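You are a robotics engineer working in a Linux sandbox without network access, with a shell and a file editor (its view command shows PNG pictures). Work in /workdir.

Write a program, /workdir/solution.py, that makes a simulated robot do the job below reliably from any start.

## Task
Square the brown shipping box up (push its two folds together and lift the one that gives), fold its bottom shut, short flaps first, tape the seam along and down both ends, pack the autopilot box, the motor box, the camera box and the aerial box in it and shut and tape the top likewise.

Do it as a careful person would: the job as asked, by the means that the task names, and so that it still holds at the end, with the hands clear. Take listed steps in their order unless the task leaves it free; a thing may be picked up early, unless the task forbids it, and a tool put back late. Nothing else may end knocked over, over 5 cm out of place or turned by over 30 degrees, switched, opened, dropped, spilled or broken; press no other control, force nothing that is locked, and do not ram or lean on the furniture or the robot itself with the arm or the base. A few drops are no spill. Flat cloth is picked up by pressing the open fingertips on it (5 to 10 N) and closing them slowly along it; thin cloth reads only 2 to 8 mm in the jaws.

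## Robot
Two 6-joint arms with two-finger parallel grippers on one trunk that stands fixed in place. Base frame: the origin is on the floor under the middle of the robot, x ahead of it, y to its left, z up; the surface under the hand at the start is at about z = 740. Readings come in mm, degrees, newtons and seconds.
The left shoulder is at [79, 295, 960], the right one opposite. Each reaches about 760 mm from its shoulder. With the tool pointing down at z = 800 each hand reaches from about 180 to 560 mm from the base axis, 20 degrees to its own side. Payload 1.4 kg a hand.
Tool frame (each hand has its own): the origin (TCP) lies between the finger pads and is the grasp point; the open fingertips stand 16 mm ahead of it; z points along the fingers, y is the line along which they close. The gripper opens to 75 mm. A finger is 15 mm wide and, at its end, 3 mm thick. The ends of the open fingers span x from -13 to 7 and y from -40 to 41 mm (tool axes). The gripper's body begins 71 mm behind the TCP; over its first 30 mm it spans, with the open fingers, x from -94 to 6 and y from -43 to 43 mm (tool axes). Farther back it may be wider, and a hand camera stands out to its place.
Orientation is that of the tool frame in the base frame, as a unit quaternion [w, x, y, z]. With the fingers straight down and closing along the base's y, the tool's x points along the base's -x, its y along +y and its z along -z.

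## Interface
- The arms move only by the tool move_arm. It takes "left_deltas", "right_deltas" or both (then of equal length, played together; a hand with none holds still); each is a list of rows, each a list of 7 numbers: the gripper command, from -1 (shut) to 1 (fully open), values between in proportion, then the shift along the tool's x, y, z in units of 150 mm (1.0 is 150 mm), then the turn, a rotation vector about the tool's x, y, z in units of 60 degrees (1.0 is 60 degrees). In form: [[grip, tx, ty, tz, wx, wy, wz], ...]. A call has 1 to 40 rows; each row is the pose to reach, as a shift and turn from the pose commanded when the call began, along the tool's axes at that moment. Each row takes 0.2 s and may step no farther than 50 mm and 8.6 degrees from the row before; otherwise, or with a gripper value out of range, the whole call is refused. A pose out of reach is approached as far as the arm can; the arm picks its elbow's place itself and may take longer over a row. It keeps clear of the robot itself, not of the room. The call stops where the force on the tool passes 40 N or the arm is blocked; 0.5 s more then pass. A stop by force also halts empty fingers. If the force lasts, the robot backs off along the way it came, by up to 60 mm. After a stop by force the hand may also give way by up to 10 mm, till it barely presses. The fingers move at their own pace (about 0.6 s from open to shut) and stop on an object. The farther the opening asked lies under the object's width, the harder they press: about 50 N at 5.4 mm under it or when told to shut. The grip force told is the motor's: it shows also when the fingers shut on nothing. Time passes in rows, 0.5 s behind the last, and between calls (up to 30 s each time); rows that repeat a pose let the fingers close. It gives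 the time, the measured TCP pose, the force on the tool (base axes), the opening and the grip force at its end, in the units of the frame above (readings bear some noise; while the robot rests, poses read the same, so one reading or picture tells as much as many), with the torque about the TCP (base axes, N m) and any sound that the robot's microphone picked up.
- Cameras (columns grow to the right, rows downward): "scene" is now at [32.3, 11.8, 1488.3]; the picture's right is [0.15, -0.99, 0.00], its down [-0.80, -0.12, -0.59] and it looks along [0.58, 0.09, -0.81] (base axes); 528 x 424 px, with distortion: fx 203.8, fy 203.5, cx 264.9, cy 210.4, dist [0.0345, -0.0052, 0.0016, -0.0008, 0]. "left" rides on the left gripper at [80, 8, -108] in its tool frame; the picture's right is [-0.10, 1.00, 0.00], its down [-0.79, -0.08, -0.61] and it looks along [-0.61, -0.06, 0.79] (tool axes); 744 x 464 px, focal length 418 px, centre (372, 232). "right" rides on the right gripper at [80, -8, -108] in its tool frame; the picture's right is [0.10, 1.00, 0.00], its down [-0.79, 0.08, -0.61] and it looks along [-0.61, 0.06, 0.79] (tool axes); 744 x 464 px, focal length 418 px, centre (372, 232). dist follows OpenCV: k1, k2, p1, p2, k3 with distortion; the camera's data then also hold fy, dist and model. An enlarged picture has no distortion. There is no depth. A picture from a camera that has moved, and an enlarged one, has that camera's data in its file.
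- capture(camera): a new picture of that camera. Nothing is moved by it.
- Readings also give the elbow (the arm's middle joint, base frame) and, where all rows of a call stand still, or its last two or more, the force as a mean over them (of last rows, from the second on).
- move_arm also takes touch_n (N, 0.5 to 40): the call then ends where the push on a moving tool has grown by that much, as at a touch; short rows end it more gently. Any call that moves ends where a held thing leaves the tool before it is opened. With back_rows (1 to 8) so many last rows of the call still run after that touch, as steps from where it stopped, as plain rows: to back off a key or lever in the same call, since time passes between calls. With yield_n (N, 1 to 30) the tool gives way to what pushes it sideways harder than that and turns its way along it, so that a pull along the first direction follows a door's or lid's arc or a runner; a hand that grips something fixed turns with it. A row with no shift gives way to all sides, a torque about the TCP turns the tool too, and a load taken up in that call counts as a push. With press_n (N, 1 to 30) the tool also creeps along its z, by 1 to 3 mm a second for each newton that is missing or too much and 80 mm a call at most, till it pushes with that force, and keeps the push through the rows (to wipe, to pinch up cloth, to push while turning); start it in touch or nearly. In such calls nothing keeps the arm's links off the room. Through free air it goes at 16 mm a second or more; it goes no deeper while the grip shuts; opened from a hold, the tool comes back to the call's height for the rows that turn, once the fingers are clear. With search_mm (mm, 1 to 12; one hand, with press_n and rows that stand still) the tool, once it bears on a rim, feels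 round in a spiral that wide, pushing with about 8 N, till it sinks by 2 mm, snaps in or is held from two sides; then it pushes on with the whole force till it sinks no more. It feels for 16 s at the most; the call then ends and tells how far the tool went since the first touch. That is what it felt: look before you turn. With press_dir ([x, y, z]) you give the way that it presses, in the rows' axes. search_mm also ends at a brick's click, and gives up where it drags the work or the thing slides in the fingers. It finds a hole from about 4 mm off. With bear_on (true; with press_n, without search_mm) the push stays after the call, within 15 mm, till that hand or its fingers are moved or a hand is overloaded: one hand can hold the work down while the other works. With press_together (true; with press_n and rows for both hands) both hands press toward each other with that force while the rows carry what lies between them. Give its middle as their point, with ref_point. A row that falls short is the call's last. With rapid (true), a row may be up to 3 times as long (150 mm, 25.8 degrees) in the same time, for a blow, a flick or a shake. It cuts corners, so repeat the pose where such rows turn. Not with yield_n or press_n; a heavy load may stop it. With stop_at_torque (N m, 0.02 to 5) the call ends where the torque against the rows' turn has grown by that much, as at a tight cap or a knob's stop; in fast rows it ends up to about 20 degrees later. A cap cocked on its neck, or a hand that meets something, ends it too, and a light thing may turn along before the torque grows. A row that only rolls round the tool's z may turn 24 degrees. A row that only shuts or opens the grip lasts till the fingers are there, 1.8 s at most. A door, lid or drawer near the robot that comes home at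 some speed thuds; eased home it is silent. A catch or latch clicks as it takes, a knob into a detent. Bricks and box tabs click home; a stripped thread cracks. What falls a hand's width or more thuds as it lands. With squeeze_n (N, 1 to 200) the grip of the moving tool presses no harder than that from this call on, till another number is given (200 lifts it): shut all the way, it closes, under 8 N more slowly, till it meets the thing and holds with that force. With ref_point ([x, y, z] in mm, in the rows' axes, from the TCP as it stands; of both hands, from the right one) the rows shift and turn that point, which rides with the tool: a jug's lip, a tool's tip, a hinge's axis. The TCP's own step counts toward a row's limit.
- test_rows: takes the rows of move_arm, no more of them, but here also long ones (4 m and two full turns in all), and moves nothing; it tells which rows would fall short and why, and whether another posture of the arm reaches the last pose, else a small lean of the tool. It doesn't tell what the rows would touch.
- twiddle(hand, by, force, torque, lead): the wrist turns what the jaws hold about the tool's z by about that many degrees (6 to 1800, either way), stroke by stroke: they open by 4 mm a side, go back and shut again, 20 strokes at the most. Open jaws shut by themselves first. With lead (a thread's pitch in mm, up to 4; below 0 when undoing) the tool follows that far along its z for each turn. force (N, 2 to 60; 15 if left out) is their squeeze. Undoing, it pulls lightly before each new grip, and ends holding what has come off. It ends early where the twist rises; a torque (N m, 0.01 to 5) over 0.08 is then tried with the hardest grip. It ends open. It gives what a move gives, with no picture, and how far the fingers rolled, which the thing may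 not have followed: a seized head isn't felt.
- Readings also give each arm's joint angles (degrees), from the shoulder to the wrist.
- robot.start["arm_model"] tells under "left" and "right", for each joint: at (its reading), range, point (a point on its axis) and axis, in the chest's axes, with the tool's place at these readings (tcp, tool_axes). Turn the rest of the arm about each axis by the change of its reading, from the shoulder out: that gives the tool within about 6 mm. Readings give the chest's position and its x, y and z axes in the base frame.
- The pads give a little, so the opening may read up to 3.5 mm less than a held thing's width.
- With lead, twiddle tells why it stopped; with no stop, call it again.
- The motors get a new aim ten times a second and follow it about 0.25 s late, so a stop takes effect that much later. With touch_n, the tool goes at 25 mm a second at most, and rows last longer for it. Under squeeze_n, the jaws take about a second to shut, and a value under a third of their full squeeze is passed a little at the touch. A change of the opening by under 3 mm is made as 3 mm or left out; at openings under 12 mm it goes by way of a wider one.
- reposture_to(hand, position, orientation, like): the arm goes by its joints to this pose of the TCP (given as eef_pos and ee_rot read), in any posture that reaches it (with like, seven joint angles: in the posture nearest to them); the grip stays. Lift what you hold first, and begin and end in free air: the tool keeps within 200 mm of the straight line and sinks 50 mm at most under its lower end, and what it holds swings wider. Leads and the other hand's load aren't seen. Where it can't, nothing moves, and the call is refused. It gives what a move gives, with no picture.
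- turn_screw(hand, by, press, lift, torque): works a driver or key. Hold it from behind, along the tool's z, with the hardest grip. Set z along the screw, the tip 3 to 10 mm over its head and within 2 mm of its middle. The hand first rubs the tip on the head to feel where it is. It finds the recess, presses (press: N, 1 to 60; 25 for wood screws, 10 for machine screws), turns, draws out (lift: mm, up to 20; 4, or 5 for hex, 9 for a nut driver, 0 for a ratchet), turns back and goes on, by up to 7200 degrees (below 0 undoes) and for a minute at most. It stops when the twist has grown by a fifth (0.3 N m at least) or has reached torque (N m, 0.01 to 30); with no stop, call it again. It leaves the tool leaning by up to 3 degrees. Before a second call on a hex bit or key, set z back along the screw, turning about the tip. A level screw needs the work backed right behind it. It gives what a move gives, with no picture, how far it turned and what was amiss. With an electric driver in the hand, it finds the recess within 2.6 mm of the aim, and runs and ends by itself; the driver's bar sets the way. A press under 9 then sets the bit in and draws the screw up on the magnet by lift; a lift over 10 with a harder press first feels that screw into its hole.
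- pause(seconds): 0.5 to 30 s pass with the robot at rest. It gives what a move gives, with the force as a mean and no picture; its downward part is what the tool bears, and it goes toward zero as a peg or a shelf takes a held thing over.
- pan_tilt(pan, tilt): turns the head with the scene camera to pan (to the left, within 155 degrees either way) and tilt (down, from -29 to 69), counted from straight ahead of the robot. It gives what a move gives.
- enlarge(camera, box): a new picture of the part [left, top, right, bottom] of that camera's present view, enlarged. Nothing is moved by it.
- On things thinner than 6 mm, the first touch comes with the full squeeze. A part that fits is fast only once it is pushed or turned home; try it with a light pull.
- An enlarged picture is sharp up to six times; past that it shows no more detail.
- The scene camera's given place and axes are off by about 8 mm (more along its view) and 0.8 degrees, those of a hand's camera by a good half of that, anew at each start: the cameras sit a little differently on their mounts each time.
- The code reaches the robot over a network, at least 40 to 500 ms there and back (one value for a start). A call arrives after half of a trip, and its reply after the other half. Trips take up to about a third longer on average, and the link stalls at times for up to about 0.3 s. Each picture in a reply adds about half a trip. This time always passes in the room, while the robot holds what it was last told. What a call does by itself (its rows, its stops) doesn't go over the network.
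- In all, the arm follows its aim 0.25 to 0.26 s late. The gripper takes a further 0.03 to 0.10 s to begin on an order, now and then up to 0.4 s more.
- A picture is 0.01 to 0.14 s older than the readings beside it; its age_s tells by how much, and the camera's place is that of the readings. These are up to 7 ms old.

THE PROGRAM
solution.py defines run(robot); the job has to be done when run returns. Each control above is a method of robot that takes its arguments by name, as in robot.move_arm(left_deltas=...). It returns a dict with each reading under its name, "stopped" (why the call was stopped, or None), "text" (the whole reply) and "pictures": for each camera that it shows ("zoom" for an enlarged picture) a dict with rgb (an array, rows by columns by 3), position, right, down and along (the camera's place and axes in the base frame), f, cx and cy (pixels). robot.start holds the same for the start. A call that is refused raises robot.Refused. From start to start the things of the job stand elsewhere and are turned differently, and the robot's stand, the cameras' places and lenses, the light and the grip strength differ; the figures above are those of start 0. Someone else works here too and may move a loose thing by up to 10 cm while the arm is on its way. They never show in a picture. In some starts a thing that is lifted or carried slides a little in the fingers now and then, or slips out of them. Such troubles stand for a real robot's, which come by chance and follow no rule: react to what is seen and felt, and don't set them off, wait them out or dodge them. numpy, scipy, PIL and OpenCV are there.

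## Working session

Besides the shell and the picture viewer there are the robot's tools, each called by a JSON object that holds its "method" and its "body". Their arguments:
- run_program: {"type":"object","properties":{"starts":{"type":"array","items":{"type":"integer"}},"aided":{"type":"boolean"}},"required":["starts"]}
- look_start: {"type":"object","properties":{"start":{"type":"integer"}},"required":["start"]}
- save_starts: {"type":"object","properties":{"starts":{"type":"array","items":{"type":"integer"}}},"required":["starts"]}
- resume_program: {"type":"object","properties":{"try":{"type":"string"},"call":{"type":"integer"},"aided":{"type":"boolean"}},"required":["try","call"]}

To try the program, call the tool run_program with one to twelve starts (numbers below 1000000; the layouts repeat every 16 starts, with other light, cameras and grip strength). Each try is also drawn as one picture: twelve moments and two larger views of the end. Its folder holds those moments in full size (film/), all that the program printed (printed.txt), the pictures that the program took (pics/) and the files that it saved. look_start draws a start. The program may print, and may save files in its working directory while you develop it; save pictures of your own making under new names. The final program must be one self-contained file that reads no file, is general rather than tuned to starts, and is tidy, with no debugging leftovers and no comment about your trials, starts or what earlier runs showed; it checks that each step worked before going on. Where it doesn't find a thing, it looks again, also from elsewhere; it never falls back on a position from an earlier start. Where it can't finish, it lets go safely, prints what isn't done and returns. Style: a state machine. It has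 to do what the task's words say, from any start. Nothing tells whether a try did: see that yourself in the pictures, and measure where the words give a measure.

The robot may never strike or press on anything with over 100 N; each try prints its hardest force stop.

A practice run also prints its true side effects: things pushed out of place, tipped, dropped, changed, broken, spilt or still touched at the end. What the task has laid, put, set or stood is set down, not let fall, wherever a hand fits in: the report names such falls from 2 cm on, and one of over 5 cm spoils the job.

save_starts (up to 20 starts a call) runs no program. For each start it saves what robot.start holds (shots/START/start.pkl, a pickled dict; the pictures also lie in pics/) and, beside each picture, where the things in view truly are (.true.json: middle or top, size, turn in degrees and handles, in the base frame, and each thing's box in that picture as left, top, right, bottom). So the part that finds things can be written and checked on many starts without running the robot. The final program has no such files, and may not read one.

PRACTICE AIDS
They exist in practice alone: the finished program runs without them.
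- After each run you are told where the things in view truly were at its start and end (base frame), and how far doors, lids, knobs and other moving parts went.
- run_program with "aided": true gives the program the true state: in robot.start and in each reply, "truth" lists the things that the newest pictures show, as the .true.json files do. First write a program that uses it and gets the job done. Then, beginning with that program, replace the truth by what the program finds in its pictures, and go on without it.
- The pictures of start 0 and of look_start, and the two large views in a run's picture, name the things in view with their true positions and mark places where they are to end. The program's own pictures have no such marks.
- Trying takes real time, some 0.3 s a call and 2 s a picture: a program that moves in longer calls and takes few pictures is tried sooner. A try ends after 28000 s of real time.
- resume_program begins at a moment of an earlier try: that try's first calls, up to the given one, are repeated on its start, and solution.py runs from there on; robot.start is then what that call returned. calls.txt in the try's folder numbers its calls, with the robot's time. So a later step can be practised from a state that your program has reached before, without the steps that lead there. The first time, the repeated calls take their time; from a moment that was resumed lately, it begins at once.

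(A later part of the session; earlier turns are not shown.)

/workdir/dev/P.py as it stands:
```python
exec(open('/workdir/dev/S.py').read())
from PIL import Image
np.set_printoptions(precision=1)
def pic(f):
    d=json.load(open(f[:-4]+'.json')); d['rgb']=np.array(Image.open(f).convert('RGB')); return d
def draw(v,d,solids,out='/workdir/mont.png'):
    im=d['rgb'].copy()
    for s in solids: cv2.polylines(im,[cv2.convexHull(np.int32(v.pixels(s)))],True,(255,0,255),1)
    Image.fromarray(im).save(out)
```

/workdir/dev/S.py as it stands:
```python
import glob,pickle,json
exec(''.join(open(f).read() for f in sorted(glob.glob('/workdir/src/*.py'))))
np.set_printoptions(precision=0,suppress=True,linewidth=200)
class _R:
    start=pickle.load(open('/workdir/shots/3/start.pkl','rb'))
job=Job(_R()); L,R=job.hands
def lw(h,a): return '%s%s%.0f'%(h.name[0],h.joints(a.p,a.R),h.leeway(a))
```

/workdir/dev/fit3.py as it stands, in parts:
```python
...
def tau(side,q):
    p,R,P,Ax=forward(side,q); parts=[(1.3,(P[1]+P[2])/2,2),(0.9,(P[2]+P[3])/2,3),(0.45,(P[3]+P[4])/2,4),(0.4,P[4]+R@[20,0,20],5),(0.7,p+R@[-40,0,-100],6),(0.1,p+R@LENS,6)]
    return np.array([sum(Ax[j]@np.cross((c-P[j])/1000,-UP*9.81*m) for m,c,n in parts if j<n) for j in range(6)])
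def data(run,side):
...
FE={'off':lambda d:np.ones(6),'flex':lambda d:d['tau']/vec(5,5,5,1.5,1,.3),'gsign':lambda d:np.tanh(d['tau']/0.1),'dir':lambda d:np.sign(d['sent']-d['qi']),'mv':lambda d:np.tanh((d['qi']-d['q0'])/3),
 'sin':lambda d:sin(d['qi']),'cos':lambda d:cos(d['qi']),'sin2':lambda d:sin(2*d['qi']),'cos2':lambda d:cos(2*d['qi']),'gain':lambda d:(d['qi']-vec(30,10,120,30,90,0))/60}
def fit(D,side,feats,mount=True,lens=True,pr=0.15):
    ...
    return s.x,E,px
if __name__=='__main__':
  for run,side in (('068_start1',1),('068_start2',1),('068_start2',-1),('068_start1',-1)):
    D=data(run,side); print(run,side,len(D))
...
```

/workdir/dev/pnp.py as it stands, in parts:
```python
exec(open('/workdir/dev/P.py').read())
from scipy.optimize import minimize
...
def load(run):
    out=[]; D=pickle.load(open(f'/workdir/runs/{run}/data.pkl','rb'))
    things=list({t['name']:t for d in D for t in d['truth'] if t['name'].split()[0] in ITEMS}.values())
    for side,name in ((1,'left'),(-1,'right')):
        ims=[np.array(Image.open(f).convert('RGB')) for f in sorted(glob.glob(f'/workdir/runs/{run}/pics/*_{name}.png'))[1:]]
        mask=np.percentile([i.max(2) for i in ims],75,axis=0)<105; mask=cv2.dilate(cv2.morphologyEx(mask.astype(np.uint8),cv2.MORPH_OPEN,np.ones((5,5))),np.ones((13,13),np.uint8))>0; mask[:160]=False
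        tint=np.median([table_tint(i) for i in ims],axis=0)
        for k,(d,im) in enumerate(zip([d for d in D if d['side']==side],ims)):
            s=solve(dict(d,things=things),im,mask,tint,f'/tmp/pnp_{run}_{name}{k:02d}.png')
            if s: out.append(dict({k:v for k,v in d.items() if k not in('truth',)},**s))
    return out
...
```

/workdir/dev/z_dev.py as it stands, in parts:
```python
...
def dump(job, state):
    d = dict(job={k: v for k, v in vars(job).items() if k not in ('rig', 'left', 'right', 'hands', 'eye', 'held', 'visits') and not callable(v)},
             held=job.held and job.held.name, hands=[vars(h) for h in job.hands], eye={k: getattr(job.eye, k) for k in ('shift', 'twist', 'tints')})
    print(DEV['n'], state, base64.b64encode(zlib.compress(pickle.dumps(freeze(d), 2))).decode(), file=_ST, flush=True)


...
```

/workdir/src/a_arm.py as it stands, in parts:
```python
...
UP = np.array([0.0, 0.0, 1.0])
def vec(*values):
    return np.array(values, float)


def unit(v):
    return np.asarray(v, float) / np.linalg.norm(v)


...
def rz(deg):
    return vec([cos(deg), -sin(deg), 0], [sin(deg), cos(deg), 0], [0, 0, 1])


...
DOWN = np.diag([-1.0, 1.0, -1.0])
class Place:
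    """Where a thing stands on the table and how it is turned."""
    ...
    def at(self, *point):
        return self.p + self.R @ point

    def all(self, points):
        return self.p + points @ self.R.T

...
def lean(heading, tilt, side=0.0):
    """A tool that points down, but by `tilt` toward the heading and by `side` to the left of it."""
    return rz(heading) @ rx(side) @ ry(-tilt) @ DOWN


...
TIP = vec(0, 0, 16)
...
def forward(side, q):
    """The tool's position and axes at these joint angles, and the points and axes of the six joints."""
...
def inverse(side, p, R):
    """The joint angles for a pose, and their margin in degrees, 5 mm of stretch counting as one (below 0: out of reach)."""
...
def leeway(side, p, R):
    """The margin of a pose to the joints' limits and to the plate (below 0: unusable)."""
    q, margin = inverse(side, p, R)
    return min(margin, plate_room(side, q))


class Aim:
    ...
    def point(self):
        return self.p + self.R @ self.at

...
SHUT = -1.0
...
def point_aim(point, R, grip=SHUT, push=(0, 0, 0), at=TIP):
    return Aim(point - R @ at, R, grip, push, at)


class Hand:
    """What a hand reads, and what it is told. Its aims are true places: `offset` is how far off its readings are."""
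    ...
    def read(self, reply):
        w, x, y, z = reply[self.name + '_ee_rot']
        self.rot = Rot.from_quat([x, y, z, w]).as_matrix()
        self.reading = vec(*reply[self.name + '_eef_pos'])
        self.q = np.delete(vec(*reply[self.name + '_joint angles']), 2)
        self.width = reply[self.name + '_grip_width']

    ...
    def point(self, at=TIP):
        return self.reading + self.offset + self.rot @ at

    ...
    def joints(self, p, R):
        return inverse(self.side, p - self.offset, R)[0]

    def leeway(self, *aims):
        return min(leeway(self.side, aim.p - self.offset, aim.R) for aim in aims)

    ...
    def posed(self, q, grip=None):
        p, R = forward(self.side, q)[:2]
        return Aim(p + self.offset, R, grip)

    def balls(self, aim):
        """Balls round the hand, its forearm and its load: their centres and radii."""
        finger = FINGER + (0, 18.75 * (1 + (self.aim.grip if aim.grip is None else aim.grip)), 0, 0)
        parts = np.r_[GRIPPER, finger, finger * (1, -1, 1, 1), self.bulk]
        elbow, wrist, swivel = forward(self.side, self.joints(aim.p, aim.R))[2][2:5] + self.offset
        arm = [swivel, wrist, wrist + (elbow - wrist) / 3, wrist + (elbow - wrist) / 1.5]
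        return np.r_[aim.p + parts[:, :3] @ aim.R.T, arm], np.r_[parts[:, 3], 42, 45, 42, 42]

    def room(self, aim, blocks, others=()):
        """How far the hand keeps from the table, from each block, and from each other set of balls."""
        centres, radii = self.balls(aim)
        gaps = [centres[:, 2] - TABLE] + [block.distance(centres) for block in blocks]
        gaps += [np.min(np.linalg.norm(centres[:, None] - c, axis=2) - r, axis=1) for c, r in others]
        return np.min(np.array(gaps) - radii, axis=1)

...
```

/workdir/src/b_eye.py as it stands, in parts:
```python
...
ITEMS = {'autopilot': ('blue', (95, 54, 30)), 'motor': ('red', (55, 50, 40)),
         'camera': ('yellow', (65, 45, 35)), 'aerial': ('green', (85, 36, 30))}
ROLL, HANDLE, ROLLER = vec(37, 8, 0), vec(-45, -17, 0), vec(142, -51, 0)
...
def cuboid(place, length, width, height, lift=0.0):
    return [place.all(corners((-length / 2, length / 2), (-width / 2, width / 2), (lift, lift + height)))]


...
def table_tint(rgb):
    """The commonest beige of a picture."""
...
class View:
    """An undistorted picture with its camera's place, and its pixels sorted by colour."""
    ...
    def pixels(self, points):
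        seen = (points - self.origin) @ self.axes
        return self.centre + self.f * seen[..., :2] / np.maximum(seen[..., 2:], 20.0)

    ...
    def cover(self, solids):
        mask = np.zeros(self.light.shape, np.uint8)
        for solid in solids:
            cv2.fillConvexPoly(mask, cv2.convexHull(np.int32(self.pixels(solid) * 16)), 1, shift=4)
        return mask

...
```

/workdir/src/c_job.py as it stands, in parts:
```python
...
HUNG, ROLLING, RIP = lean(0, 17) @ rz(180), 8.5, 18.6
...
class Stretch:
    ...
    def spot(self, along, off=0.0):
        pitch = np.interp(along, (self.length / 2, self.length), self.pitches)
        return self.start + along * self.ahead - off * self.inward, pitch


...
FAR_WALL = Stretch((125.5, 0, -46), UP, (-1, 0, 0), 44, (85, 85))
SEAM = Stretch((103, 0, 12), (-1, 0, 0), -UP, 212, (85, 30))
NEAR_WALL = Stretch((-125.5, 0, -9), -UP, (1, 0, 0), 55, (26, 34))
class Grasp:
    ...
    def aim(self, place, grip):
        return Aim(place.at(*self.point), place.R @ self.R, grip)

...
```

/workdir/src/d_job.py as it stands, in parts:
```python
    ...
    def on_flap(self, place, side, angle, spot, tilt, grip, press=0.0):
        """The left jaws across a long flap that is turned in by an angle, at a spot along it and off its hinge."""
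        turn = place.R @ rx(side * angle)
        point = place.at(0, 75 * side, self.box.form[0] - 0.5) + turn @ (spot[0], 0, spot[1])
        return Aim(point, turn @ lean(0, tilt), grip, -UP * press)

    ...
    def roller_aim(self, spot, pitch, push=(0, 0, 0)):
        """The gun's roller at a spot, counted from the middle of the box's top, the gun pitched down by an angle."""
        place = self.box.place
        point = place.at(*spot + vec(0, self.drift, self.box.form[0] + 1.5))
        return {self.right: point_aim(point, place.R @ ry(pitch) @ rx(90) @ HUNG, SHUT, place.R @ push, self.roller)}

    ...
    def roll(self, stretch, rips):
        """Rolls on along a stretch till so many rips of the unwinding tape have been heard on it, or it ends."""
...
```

```bash
cd /workdir; cat > dev/fit4.py <<'E'
exec(open('/workdir/dev/fit3.py').read().split("if __name__")[0])
def setup(run,side):
    name='left' if side>0 else 'right'
    A=pickle.load(open(f'/workdir/runs/{run}/data.pkl','rb')); things=list({t['name']:t for d in A for t in d['truth'] if t['name'].split()[0] in ITEMS}.values())
    ims=[np.array(Image.open(f).convert('RGB')) for f in sorted(glob.glob(f'/workdir/runs/{run}/pics/*_{name}.png'))[1:]]
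    mask=np.percentile([i.max(2) for i in ims],75,axis=0)<105; mask=cv2.dilate(cv2.morphologyEx(mask.astype(np.uint8),cv2.MORPH_OPEN,np.ones((5,5))),np.ones((17,17),np.uint8))>0; mask[:160]=False
    tint=np.median([table_tint(i) for i in ims],axis=0); D=[d for d in A if d['side']==side]
    for d,im in zip(D,ims):
        d['qi']=inverse(side,d['p'],d['R'])[0]; d['tau']=tau(side,d['qi']); v=d['v']=View(dict(d['pic'],rgb=im),tint); v.hidden=mask
        d['lin']=cv2.GaussianBlur(im.astype(np.float32),(0,0),0.6); d['co']=(v.origin-d['p'])@d['R']; d['cA']=d['R'].T@v.axes; d['rgb']=im
    return D,[cuboid(Place(*t['centre'][:2],t['yaw']),*t['size'])[0] for t in things]
def cam(d,side,feats,x):
    n=6*len(feats); p,R=forward(side,d['qi']+sum(FE[f](d)*x[6*i:6*i+6] for i,f in enumerate(feats)))[:2]
    return p+R@(x[n:n+3]+d['co'])+x[n+7:n+10],R@Rot.from_rotvec(np.radians(x[n+3:n+6])).as_matrix()@d['cA'],d['pic']['f']*(1+x[n+6]/100)
def edges(d,pts,W):
    v=d['v']; S=[]
    for i,P in enumerate(pts):
        px=v.pixels(P); hull=cv2.convexHull(px.astype(np.float32),returnPoints=False)[:,0]; oth=(cv2.dilate(v.cover([Q for j,Q in enumerate(pts) if j!=i]),np.ones((15,15),np.uint8))>0)|v.hidden
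        for a,b in zip(hull,np.roll(hull,-1)):
            e=px[b]-px[a]; Ln=np.linalg.norm(e); n=vec(e[1],-e[0])/Ln
            if n@(px[a]-px.mean(0))<0: n=-n
            for s in np.arange(4,Ln-3,5)/Ln:
                X=P[a]+(P[b]-P[a])*s; u=v.pixels(X)
                if not(14<u[0]<730 and 14<u[1]<450) or oth[int(u[1]),int(u[0])]: continue
                o=np.int32(u+n*(W+3))
                if not v.colour['beige'][o[1],o[0]]: continue
                t=np.arange(W+3,-W-3.01,-0.5); w=(u-0.5+t[:,None]*n).astype(np.float32)
                pr=cv2.remap(d['lin'],w[None,:,0],w[None,:,1],cv2.INTER_LINEAR)[0]; ref=unit(pr[:3].mean(0)); c=np.linalg.norm(pr-np.outer(pr@ref,ref),axis=1)/np.linalg.norm(pr[0])
                k=np.argmax(c>0.06)
                if k<4 or k>len(c)-6: continue
                half=c[k:k+6].max()/2
                if half<0.055: continue
                k=np.argmax(c>half); S.append((X,n,u+n*np.interp(half,c[k-1:k+1],t[k-1:k+1])))
    d['obs']=[np.array(a) for a in zip(*S)] if len(S)>10 else None
def bundle(D,side,feats,x,tool=0.3,base=30,mount=1.5,pr=0.3):
    n=6*len(feats); D=[d for d in D if d['obs']]
    def per(x):
        out=[]
        for d in D:
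            o,A,f=cam(d,side,feats,x); X,N,U=d['obs']; s=(X-o)@A; out.append(np.sum((vec(372,232)+f*s[:,:2]/s[:,2:]-U)*N,1)+x[-1])
        return out
    def res(x):
        r=np.concatenate(per(x)); return np.r_[np.sign(r)*np.sqrt(np.log1p(r*r))*0.4,x[:n]*pr,x[n:n+3]*tool,x[n+3:n+6]*mount,x[n+6]*1,x[n+7:n+10]*base]
    s=least_squares(res,x,max_nfev=25); r=np.concatenate(per(s.x))
    return s.x,np.median(np.abs(r)),s.cost
def prepare(run,side):
    D,pts=setup(run,side); feats=['off','flex']; x=np.r_[fit(data(run,side),side,feats)[0],0,0,0,0]
    for W in (8,6,5,4):
        for d in D: d['v'].origin,d['v'].axes,d['v'].f=cam(d,side,feats,x); edges(d,pts,W)
        x=bundle(D,side,feats,x,0.1,0.1)[0]
    return D,x
if __name__=='__main__':
  import sys
  for a in sys.argv[1:]:
    run,side='068_start'+a[:-1],{'L':1,'R':-1}[a[-1]]; D,x0=prepare(run,side); out=[a]
    pickle.dump(([{k:v for k,v in d.items() if k not in('v','lin','rgb','truth')} for d in D],x0),open(f'/tmp/obs{a}.pkl','wb'))
    for feats,tool,base in ((['off'],30,30),(['off'],.1,30),(['off'],30,.1),(['off','flex'],30,30),(['off','flex'],.1,30),(['off','flex'],30,.1),(['off','flex'],.1,.1),(['off','gsign'],30,30)):
        n=6*len(feats); x=np.r_[x0[:n],x0[12:]]; x[n:n+3]*=tool<1; x[n+7:n+10]*=base<1
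        x,med,cost=bundle(D,side,feats,x,tool,base)
        out.append(' '.join(map(str,('  %-9s med %.2f c %.0f'%(','.join(feats),med,cost),*x[:n].reshape(-1,6),'t',x[n:n+3],'m',x[n+3:n+6],'f%.1f'%x[n+6],'b',x[n+7:n+10]))))
    print('\n'.join(out))
E
time (python3 dev/fit4.py 1L 1R 14L & python3 dev/fit4.py 2L 2R 14R; wait)
```

```text
2L
  off       med 1.24 c 379 [-1.6  0.3 -0.4  1.5 -3.4 -4.5] t [-0.  0.  0.] m [ 0.2  0.1 -1. ] f2.3 b [ 0. -0. -0.]
  off       med 1.19 c 353 [-1.6  0.2 -0.2  1.3 -3.4 -3.4] t [-5.3  1.9  5.6] m [0.2 0.2 0.1] f-0.2 b [0. 0. 0.]
  off       med 0.97 c 296 [-0.8  0.3 -0.3  1.6 -3.4 -3.4] t [-0. -0. -0.] m [ 0.2 -0.1 -0.4] f1.6 b [ 6.4  3.7 -1.3]
  off,flex  med 1.11 c 339 [-1.7  0.8 -0.7  1.6 -3.5 -3.9] [ 0.  -0.1 -0.   0.3 -0.3  1.1] t [-0.  0.  0.] m [-0.   0.  -0.4] f2.2 b [0. 0. 0.]
  off,flex  med 1.07 c 316 [-1.7  0.4 -0.3  1.4 -3.5 -3.4] [-0.  -0.  -0.2  0.5 -0.2  1.1] t [-5.5  0.6  7.7] m [-0.1 -0.   0.2] f-0.7 b [0. 0. 0.]
  off,flex  med 0.75 c 243 [-0.9 -0.4 -0.3  1.7 -3.5 -3.2] [0.  0.2 0.3 0.3 0.1 0.9] t [-0. -0.  0.] m [ 0.1 -0.1 -0.2] f1.7 b [ 7.3  3.1 -3. ]
  off,flex  med 0.68 c 210 [-0.9 -0.6  0.   1.4 -3.5 -2.9] [0.  0.3 0.3 0.3 0.1 0.7] t [-5.4  0.5  5.1] m [0.1 0.1 0.1] f-0.7 b [ 7.5  3.  -2.5]
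  off,gsign med 1.03 c 327 [-1.7  0.5 -0.2  1.3 -3.5 -3.7] [ 0.  -0.1 -0.2  0.2 -0.1  0.5] t [-0.  0.  0.] m [-0.2  0.  -0.2] f2.4 b [0. 0. 0.]
2R
  off       med 1.12 c 317 [-0.3 -0.3  0.8 -0.6 -0.5  1.4] t [ 0. -0. -0.] m [ 0.6 -0.1 -0. ] f-1.9 b [-0. -0.  0.]
  off       med 1.04 c 293 [-0.3 -0.3  0.6 -0.4 -0.5  1.3] t [ 4.6 -1.2 -5.9] m [ 0.5 -0.1  0. ] f0.5 b [-0. -0.  0.]
  off       med 0.88 c 244 [-0.2  0.5  0.7 -1.1 -0.5  1.4] t [ 0. -0.  0.] m [0.6 0.  0.1] f-1.4 b [-0.4 -2.4  5.7]
  off,flex  med 0.85 c 235 [-0.4 -1.4  1.1 -0.7 -0.6  1.2] [-0.   0.4  0.   0.3  0.3  0.1] t [ 0. -0.  0.] m [0.6 0.  0.2] f-1.4 b [ 0. -0.  0.]
  off,flex  med 0.75 c 215 [-0.4 -1.4  1.  -0.5 -0.6  1.2] [ 0.   0.4 -0.1  0.5  0.4  0.5] t [ 3.7 -1.1 -3.2] m [ 0.5 -0.1  0.1] f0.2 b [ 0. -0.  0.]
  off,flex  med 0.83 c 219 [-0.1 -1.2  1.6 -1.2 -0.6  1.3] [-0.   0.4  0.1  0.3  0.7 -0.3] t [ 0. -0.  0.] m [0.6 0.1 0.2] f-1.3 b [ 3.  -1.3  4.1]
  off,flex  med 0.70 c 193 [-0.2 -0.9  1.3 -0.9 -0.7  1.3] [0.  0.4 0.1 0.3 0.6 0.6] t [ 4.3 -1.2 -3.5] m [ 0.5 -0.1  0. ] f0.1 b [ 3.  -0.4  4.7]
  off,gsign med 1.04 c 304 [-0.4 -0.6  0.4 -0.6 -0.6  1.1] [ 0.   0.3  0.4 -0.   0.   0.4] t [ 0. -0. -0.] m [ 0.6 -0.1  0.1] f-1.7 b [-0. -0.  0.]
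14R
  off       med 2.27 c 495 [ 0.3  0.  -0.4  3.1  3.7 -2.2] t [ 0. -0.  0.] m [-0.6 -0.7  0.9] f1.1 b [ 0.  0. -0.]
  off       med 2.31 c 496 [ 0.2  0.  -0.4  3.2  3.6 -1.3] t [-1.5 -1.3  3.6] m [-0.5 -0.8  0. ] f-0.1 b [ 0.  0. -0.]
  off       med 1.17 c 278 [ 0.9  0.  -0.3  4.2  3.4  0.3] t [-0.  0. -0.] m [-0.1 -1.2 -0.8] f-0.3 b [12.9  1.8 -2.2]
  off,flex  med 1.70 c 378 [ 0.2  1.3 -1.8  3.9  3.6 -0.5] [-0.  -0.4  0.1  0.7  0.4  0.6] t [0. 0. 0.] m [ 0.1 -0.5 -0.6] f2.0 b [0. 0. 0.]
  off,flex  med 1.47 c 361 [ 0.2  1.  -1.8  4.   3.5 -0.9] [ 0.  -0.3  0.3  0.8  0.7  0.6] t [-3.2  3.1  6.4] m [ 0.3 -0.6 -0.1] f0.2 b [0. 0. 0.]
  off,flex  med 0.91 c 235 [ 1.  -1.1  0.3  3.8  3.2  0.3] [0.  0.3 0.1 0.8 1.1 1. ] t [-0.  0. -0.] m [ 0.  -0.8 -0.9] f0.4 b [14.8  2.3 -1.2]
  off,flex  med 0.89 c 221 [ 1.  -1.2  0.4  3.9  3.3 -0.5] [-0.   0.3  0.1  0.4  0.6  0.3] t [-1.5  1.8 -3. ] m [ 0.  -0.6 -0. ] f0.5 b [15.6  2.8 -4. ]
  off,gsign med 2.05 c 465 [-0.   0.2 -0.7  4.1  3.3 -1.8] [-0.  -0.2 -0.7  0.7  0.3  0.4] t [-0. -0.  0.] m [-0.4 -0.4  0.4] f1.3 b [ 0.  0. -0.]
1L
  off       med 3.42 c 670 [-2.9 -0.7  0.5  3.9 -0.9 -3.4] t [0. 0. 0.] m [-0.4  0.3 -1.5] f3.9 b [ 0. -0. -0.]
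  off       med 3.07 c 640 [-3.1 -0.7  0.6  3.8 -1.1 -2.2] t [-2.5  5.9 13.8] m [ 0.  -0.5  0. ] f0.8 b [ 0. -0. -0.]
  off       med 0.97 c 267 [ 0.3  0.1  0.5  5.1 -0.4 -0.5] t [-0. -0.  0.] m [-0.7 -0.4  0.1] f2.8 b [27.1  3.8 -2.3]
  off,flex  med 2.22 c 523 [-2.2  0.5 -0.2  5.2 -0.2 -2.8] [ 0.  -0.4 -1.4  2.3  0.8  1.5] t [-0.  0.  0.] m [-0.6  0.9 -1. ] f4.9 b [ 0. -0.  0.]
  off,flex  med 1.91 c 456 [-2.1  0.8 -0.8  5.5 -0.1 -1.8] [ 0.  -0.5 -1.1  2.1  0.9  1. ] t [-8.3  2.4 21.6] m [-0.4 -0.  -0. ] f-1.4 b [ 0. -0.  0.]
  off,flex  med 0.82 c 228 [ 0.1 -0.6  0.8  5.3 -0.4 -0.8] [ 0.   0.4 -0.5  1.2  0.5  0.4] t [-0. -0.  0.] m [-0.7 -0.1  0. ] f3.1 b [25.6  3.6 -1.5]
  off,flex  med 0.71 c 189 [ 0.  -1.3  1.2  4.9 -0.4 -0.7] [-0.   0.4 -0.4  1.1  0.6  0.2] t [-8.1 -0.9  7.9] m [-0.7  0.1  0.1] f-0.3 b [25.4  2.8 -3.1]
  off,gsign med 2.97 c 599 [-2.4 -0.3  0.1  4.  -0.5 -3.6] [-0.  -0.8  0.1  0.7  0.3  0.7] t [-0.  0.  0.] m [-0.7  0.9 -1.2] f4.5 b [ 0. -0. -0.]
1R
  off       med 1.12 c 302 [-0.5 -0.6  1.1 -1.  -1.5 -5. ] t [-0. -0. -0.] m [ 0.1 -0.1  2.5] f1.1 b [ 0. -0.  0.]
  off       med 1.05 c 275 [-0.5 -0.7  1.2 -1.  -1.6 -2.4] t [-6.3 -4.9  3.3] m [ 0.1  0.3 -0.1] f-0.6 b [ 0. -0.  0.]
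  off       med 1.03 c 284 [-0.1 -0.5  0.9 -0.9 -1.6 -4.6] t [-0. -0. -0.] m [-0.  -0.   2.5] f1.1 b [ 2.1 -3.4 -0.2]
  off,flex  med 1.02 c 278 [-0.5 -1.4  1.2 -1.2 -1.5 -4.6] [-0.   0.3  0.2  0.6  0.5  0.2] t [-0. -0. -0.] m [0.2 0.1 2.2] f1.5 b [ 0. -0.  0.]
  off,flex  med 0.92 c 242 [-0.5 -1.6  1.3 -1.3 -1.6 -2.3] [ 0.   0.4  0.2  0.5  0.5 -0.2] t [-6.5 -4.8  3.4] m [ 0.1  0.6 -0.1] f-0.5 b [ 0. -0.  0.]
  off,flex  med 0.98 c 262 [-0.  -1.   0.9 -1.3 -1.6 -4.3] [-0.   0.3  0.3  0.5  0.6  0. ] t [-0. -0.  0.] m [0.1 0.2 2.2] f1.3 b [ 2.4 -3.1  1.6]
  off,flex  med 0.83 c 227 [-0.1 -1.   1.2 -1.5 -1.7 -2. ] [ 0.   0.3  0.2  0.5  0.6 -0.5] t [-6.1 -4.7  5. ] m [ 0.   0.5 -0.1] f-0.7 b [ 1.9 -3.3  2.1]
  off,gsign med 1.02 c 289 [-0.5 -0.9  0.6 -1.2 -1.6 -4.7] [0.  0.2 0.6 0.1 0.1 0.1] t [-0. -0. -0.] m [0.1 0.  2.2] f1.1 b [ 0. -0.  0.]
14L
  off       med 1.04 c 262 [-0.4 -0.   0.6 -1.2 -1.3  2.3] t [ 0. -0. -0.] m [ 0.2 -0.2  2.2] f-1.0 b [-0.  0.  0.]
  off       med 1.03 c 255 [-0.4 -0.   0.6 -1.2 -1.3  0.2] t [ 0.8 -4.9 -1.4] m [ 0.2 -0.2  0.1] f-0.5 b [-0.  0.  0.]
  off       med 0.86 c 220 [ 0.  -0.5  0.5 -1.3 -1.2  1.8] t [-0. -0. -0.] m [ 0.6 -0.   1.5] f-0.3 b [-1.9  5.1 -0.6]
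  off,flex  med 0.81 c 202 [-0.3 -1.9  1.1 -1.8 -1.2  1.8] [-0.   0.5  0.5  0.5  0.8 -0.1] t [-0. -0. -0.] m [0.4 0.1 1.6] f-0.4 b [-0.  0. -0.]
  off,flex  med 0.81 c 193 [-0.3 -1.7  0.9 -1.8 -1.2  0.2] [-0.   0.5  0.7  0.3  0.6 -0.1] t [-1.5 -3.8 -1. ] m [0.4 0.3 0. ] f-0.6 b [ 0.  0. -0.]
  off,flex  med 0.70 c 186 [ 0.1 -2.   0.9 -1.5 -1.2  2. ] [-0.   0.5  0.3  0.6  0.7 -0.2] t [-0. -0. -0.] m [0.5 0.1 1.6] f-0.2 b [ 0.7  4.2 -1.6]
  off,flex  med 0.68 c 177 [ 0.2 -1.9  0.9 -1.6 -1.2  0.5] [-0.   0.5  0.4  0.5  0.7 -0.1] t [-2.6 -4.2  1.6] m [0.5 0.3 0. ] f-1.2 b [ 1.   4.6 -1.4]
  off,gsign med 1.00 c 254 [-0.4 -0.5  0.3 -1.3 -1.3  2.3] [-0.   0.4  0.3 -0.   0.   0.2] t [-0. -0. -0.] m [ 0.2 -0.2  2.2] f-1.0 b [-0.  0.  0.]
real	3m12.927s
user	6m22.087s
sys	0m1.504s
```

```bash
cd /workdir
python3 - <<'E'
exec(open('/workdir/dev/fit4.py').read().rsplit("if __name__",1)[0])
FE['flex0']=lambda d:d['tau']/vec(5,5,5,1.5,1,.3)*vec(0,.38,.25,.5,.58,.2)
for a in ('1L','1R','2L','2R','14L','14R'):
    D,x0=pickle.load(open(f'/tmp/obs{a}.pkl','rb')); side={'L':1,'R':-1}[a[-1]]
    FE['off']=lambda d:np.ones(6)
    for d in D: d['qi0']=d['qi']; d['qi']=d['qi']+FE['flex0'](d)
    x,med,cost=bundle(D,side,['off'],np.r_[x0[:6],x0[12:]],.15,.03)
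    st=pickle.load(open(f'/workdir/shots/{a[:-1]}/start.pkl','rb')); h=Hand('left' if side>0 else 'right',side,st)
    def err(q):
        return forward(side,q+x[:6]+FE['flex0'](dict(tau=tau(side,q))))[0]+x[13:16]-forward(side,q)[0]
    q0=inverse(side,h.reading,h.rot)[0]
    print(a,'med %.2f c %.0f'%(med,cost),x[:6],'t',x[6:9],'m',x[9:12],'f%.1f'%x[12],'b',x[13:16],'| start',h.reading,err(q0),'low',err(inverse(side,vec(400,150*side,800),DOWN)[0]), 'fk',forward(side,h.q)[0]-h.reading)
E
```

```text
1L med 0.76 c 206 [ 0.1 -1.5  1.2  4.6 -0.4 -0.5] t [-8.5 -1.2  7.4] m [-0.7  0.1  0.1] f-0.4 b [26.8  2.3 -3.4] | start [308.6 370.3 950.7] [ 2.5 -4.9 -0. ] low [ 2.2 10.4  1. ] fk [-0.   0.   0.2]
1R med 0.88 c 232 [-0.1 -1.3  1.4 -1.5 -1.6 -2.1] t [-5.9 -4.4  4.6] m [ 0.1  0.4 -0. ] f-0.8 b [ 2.4 -2.3  1.3] | start [ 309.5 -286.4  978.8] [ 1.7  0.4 -2. ] low [-0.5 -0.8 -0.6] fk [-0.  -0.1 -0.1]
2L med 0.75 c 223 [-0.9 -1.1  0.2  1.5 -3.5 -2.9] t [-5.6  0.4  5.8] m [0.1 0.2 0.1] f-0.8 b [ 8.3  2.9 -3. ] | start [274.   12.9 954.3] [0.1 7.4 0.8] low [0.1 3.4 0.2] fk [-0.2  0.2 -0.5]
2R med 0.74 c 203 [-0.2 -0.9  1.  -1.  -0.6  1.4] t [ 4.2 -1.2 -3.2] m [ 0.5 -0.1  0. ] f0.2 b [ 1.8 -1.2  4.6] | start [ 308.9 -244.8  990.1] [1.1 0.6 1.3] low [-0.6 -0.6  1.2] fk [0.2 0.3 0.1]
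14L med 0.69 c 178 [ 0.2 -1.6  0.8 -1.5 -1.2  0.5] t [-2.6 -4.2  1.6] m [0.4 0.3 0.1] f-1.1 b [ 0.5  4.9 -1. ] | start [295.1 413.5 985.9] [ 3.6  0.9 -1.6] low [ 1.  -0.5  0.3] fk [-0.1 -0.2 -0.3]
14R med 0.92 c 223 [ 1.  -1.4  0.3  3.8  3.2 -0.4] t [-1.5  1.8 -2.9] m [ 0.1 -0.5 -0.1] f0.5 b [15.7  2.7 -4. ] | start [ 325.  -224.4  953.3] [-0.8 -6.7  0.8] low [ 0.9 -7.   1. ] fk [ 0.3 -0.1  0.1]
```

```bash
cd /workdir; cat > dev/cov.py <<'E'
exec(open('/workdir/dev/P.py').read())
CAM=vec(30,0,1485)
def J(side,q,at):
    def f(x):
        ref=inverse(side,vec(400,300*side,800),DOWN)[0]
        p,R=forward(side,q+x[:6])[:2]; return p+R@at-forward(side,ref+x[:6])[0]+x[6:]
    return np.column_stack([(f(e*1e-3)-f(e*0))/1e-3 for e in np.eye(9)])
def Jc(p):  # apparent shift of a point through the camera's error
    d=p-CAM; return np.c_[np.eye(3),np.radians(np.column_stack([np.cross(e,d) for e in np.eye(3)]))]
def row(side,q,at=TIP):
    M=np.zeros((3,24)); p,R=forward(side,q)[:2]; p=p+R@at; k=6 if side>0 else 15
    M[:,k:k+9]=J(side,q,at); return M,p
def sight(side,q,s=1.7):
    M,p=row(side,q); M[:,:6]=-Jc(p); d=unit(p-CAM); a=unit(np.cross(d,UP)); return np.array([a,np.cross(d,a)])@M/s
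PRIOR=np.diag(1/np.r_[5,5,6,.5,.5,.5,[.7,1,1,3,2.3,1.8,2,4,2]*2]**2)
def key(side,aim,z):
    M,p=row(side,inverse(side,aim.p,aim.R)[0],aim.at); t=vec(p[0],p[1],z); d=t-CAM
    M[:,:6]=-(np.eye(3)-np.outer(d,UP)/d[2])@Jc(t); return M
job.box.place=pl=Place(450,-50,-33); job.box.form=(177,90,0,0); job.roller=(ROLLER - HANDLE) @ HUNG
KEYS={'far':key(-1,job.roller_aim(*FAR_WALL.spot(20))[R],860),'seam':key(-1,job.roller_aim(*SEAM.spot(110))[R],860),'near':key(-1,job.roller_aim(*NEAR_WALL.spot(20))[R],860),
 'long':key(1,job.on_flap(pl,-1,30,(-104,51),72,SHUT),860),'hold':key(1,point_aim(pl.at(-56,0,180),lean(-33,40)),860),
 'pack':key(1,point_aim(vec(420,0,770),lean(-90,10,20)),800),'pick':key(1,point_aim(vec(350,265,765),lean(-90,10)),760),
 'standL':key(1,point_aim(vec(380,70,800),lean(0,63)),800),'standR':key(-1,point_aim(vec(380,-150,800),lean(0,63)),800),
 'shortL':key(1,point_aim(vec(420,60,930),lean(-90,35,10)),860),'shortR':key(-1,point_aim(vec(420,-110,930),lean(90,35,-10)),860),
 'gun':key(-1,point_aim(vec(460,-480,755),lean(55,12)@rz(180)),770)}
def report(H):
    C=np.linalg.inv(H); return {k:np.sqrt(np.diag(M@C@M.T)) for k,M in KEYS.items()}
def show(n,H): print(n,' '.join('%s%s'%(k,np.round(v).astype(int)) for k,v in report(H).items()))
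def visible(side,q):
    h=L if side>0 else R; a=h.posed(q,SHUT); p=a.point(); d=unit(CAM-p); c,r=h.balls(a); keep=np.r_[0:4,len(c)-4:len(c)]; c,r=c[keep],r[keep]
    off=np.linalg.norm(np.cross(c-p,d),axis=1)-r
    return off.min()>22 and abs(a.R[:,2]@d)<0.75
if __name__=='__main__':
    show('none',PRIOR); H=PRIOR.copy()
    for x, y, z, heading, tilt in ((370, 120, 965, 70, 65), (530, 100, 850, 72, 58), (350, 100, 850, 80, 55),(420, 270, 850, 65, 58)):
        for s in (1,-1): a=point_aim(vec(x,y*s-40,z),lean(-heading*s,tilt)); S=sight(s,inverse(s,a.p,a.R)[0]); H+=S.T@S
    show('old',H)
    cand=[]
    for x,y,z,hd,tilt,roll in product((330,430,530),(90,250,400),(830,960),(-90,-60,-30,0,30,60),(0,30,60,85),(-90,0,90)):
        A={s:point_aim(vec(x,y*s-40,z),lean(hd*s,tilt)@rz(roll*s)) for s in (1,-1)}
        if all(h.leeway(A[h.side])>6 and visible(h.side,h.joints(A[h.side].p,A[h.side].R)) and h.room(A[h.side],[])[0]>60 for h in (L,R)) and L.room(A[1],[],[R.balls(A[-1])])[1]>70:
            S=np.concatenate([sight(s,inverse(s,A[s].p,A[s].R)[0]) for s in (1,-1)]); cand.append(((x,y,z,hd,tilt,roll),S.T@S))
    print(len(cand)); H=PRIOR.copy(); cost=lambda H:sum(np.sum(v**2) for v in report(H).values())
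    for i in range(9):
        c=min(cand,key=lambda c:cost(H+c[1])); H=H+c[1]; cand=[k for k in cand if k[0]!=c[0]]; print(c[0],end=' '); show('',H) if i in (3,5,8) else print()
E
python3 dev/cov.py
```

```text
none far[15 11 12] seam[14 12 14] near[18 14  9] long[15 11 16] hold[13 13 10] pack[13 14  7] pick[10 11  3] standL[13 13 11] standR[12 12 12] shortL[12 11  8] shortR[11 10  8] gun[13 15  5]
old far[6 4 5] seam[6 5 5] near[6 6 6] long[5 2 6] hold[3 3 4] pack[3 3 3] pick[3 3 2] standL[4 3 5] standR[4 4 6] shortL[2 2 3] shortR[3 3 3] gun[4 4 3]
128
(430, 90, 960, -90, 30, 0) 
(330, 400, 830, -30, 60, -90) 
(430, 250, 830, -30, 60, 90) 
(430, 90, 830, -90, 30, -90)  far[4 3 3] seam[4 3 3] near[4 3 4] long[4 2 3] hold[3 2 3] pack[2 2 3] pick[2 2 2] standL[2 2 3] standR[3 2 3] shortL[2 1 2] shortR[2 1 2] gun[3 3 3]
(330, 90, 960, -60, 85, -90) 
(430, 250, 960, 30, 85, 90)  far[4 3 3] seam[4 3 3] near[4 3 4] long[2 1 3] hold[2 2 2] pack[2 2 2] pick[2 2 2] standL[2 2 2] standR[2 2 3] shortL[2 1 2] shortR[2 1 2] gun[3 2 2]
(530, 90, 830, -60, 60, -90) 
(330, 400, 960, 0, 60, -90) 
(530, 400, 830, -90, 0, 0)  far[3 2 2] seam[3 2 2] near[3 2 3] long[2 1 3] hold[2 1 2] pack[2 1 2] pick[2 1 2] standL[1 2 2] standR[2 2 3] shortL[2 1 2] shortR[2 1 2] gun[2 2 2]
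```

```bash
cd /workdir; python3 - <<'E'
exec(open('/workdir/dev/cov.py').read().split("if __name__")[0])
PRIOR=np.diag(1/np.r_[5,5,6,.5,.5,.5,[.6,.7,.7,3,2.3,1.8,2,4,2]*2]**2)
cand=[]
def bg(p): d=p-CAM; return p+d*(740-p[2])/d[2]
for x,y,z,hd,tilt,roll in product((340,410,480,540),(90,190,300),(840,910,970),(-90,-60,-30,0,30,60),(0,25,50,70,88),(-90,0,90)):
    A={s:point_aim(vec(x,y*s-40,z),lean(hd*s,tilt)@rz(roll*s)) for s in (1,-1)}
    b=bg(A[1].point())
    if not(345<b[0]<630 and b[1]<315): continue
    if all(h.leeway(A[h.side])>8 and visible(h.side,h.joints(A[h.side].p,A[h.side].R)) and h.room(A[h.side],[])[0]>80 and np.max(h.balls(A[h.side])[0][:,0]+h.balls(A[h.side])[1])<585 for h in (L,R)) and L.room(A[1],[],[R.balls(A[-1])])[1]>80:
        S=np.concatenate([sight(s,inverse(s,A[s].p,A[s].R)[0]) for s in (1,-1)]); cand.append(((x,y,z,hd,tilt,roll),S.T@S,inverse(1,A[1].p,A[1].R)[0]))
print(len(cand)); H=PRIOR.copy(); cost=lambda H:sum(np.sum(v**2) for v in report(H).values())
for i in range(12):
    c=min(cand,key=lambda c:cost(H+c[1])); H=H+c[1]; cand=[k for k in cand if np.abs(k[2]-c[2]).max()>25]; print(c[0],np.round(c[2]).astype(int),end=' '); show('',H) if i in (5,7,11) else print()
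E
```

```text
183
(410, 90, 910, -90, 25, 0) [ 31  27  83  56  69 -56] 
(340, 300, 840, -30, 50, -90) [-21  -3 162 -16  54  52] 
(340, 300, 840, -60, 70, -90) [-29  27 137  14  20   2] 
(340, 90, 970, 0, 88, 0) [ 68   4 151 -59 158   5] 
(540, 90, 840, -60, 50, -90) [13 44 93  4 56 56] 
(410, 190, 970, -60, 88, 0) [ -1   2 153 -61  29  -4]  far[4 3 3] seam[4 3 3] near[3 2 4] long[2 1 3] hold[2 2 2] pack[2 2 2] pick[3 2 2] standL[2 2 3] standR[2 2 3] shortL[2 1 2] shortR[2 1 2] gun[3 3 2]
(480, 90, 840, -90, 50, 0) [ 18  39  89  31  43 -63] 
(410, 90, 970, -90, 25, -90) [24 34 64 72 67 26]  far[4 2 2] seam[3 2 2] near[3 2 4] long[2 1 3] hold[2 1 2] pack[2 2 2] pick[2 2 2] standL[2 2 2] standR[2 2 3] shortL[2 1 2] shortR[2 1 2] gun[2 3 2]
(340, 300, 840, -90, 25, 0) [  1   9 124  47  65 -89] 
(540, 90, 840, -30, 70, -90) [ 20  42 126 -58  80  86] 
(340, 90, 840, -90, 50, 0) [ 26  14 129   9  47 -52] 
(540, 300, 840, -60, 25, 0) [  1  43  75  49  69 -56]  far[3 2 2] seam[3 2 2] near[3 2 3] long[2 1 3] hold[2 1 2] pack[2 1 2] pick[2 1 2] standL[1 1 2] standR[2 2 3] shortL[2 1 2] shortR[2 1 2] gun[2 2 2]
```

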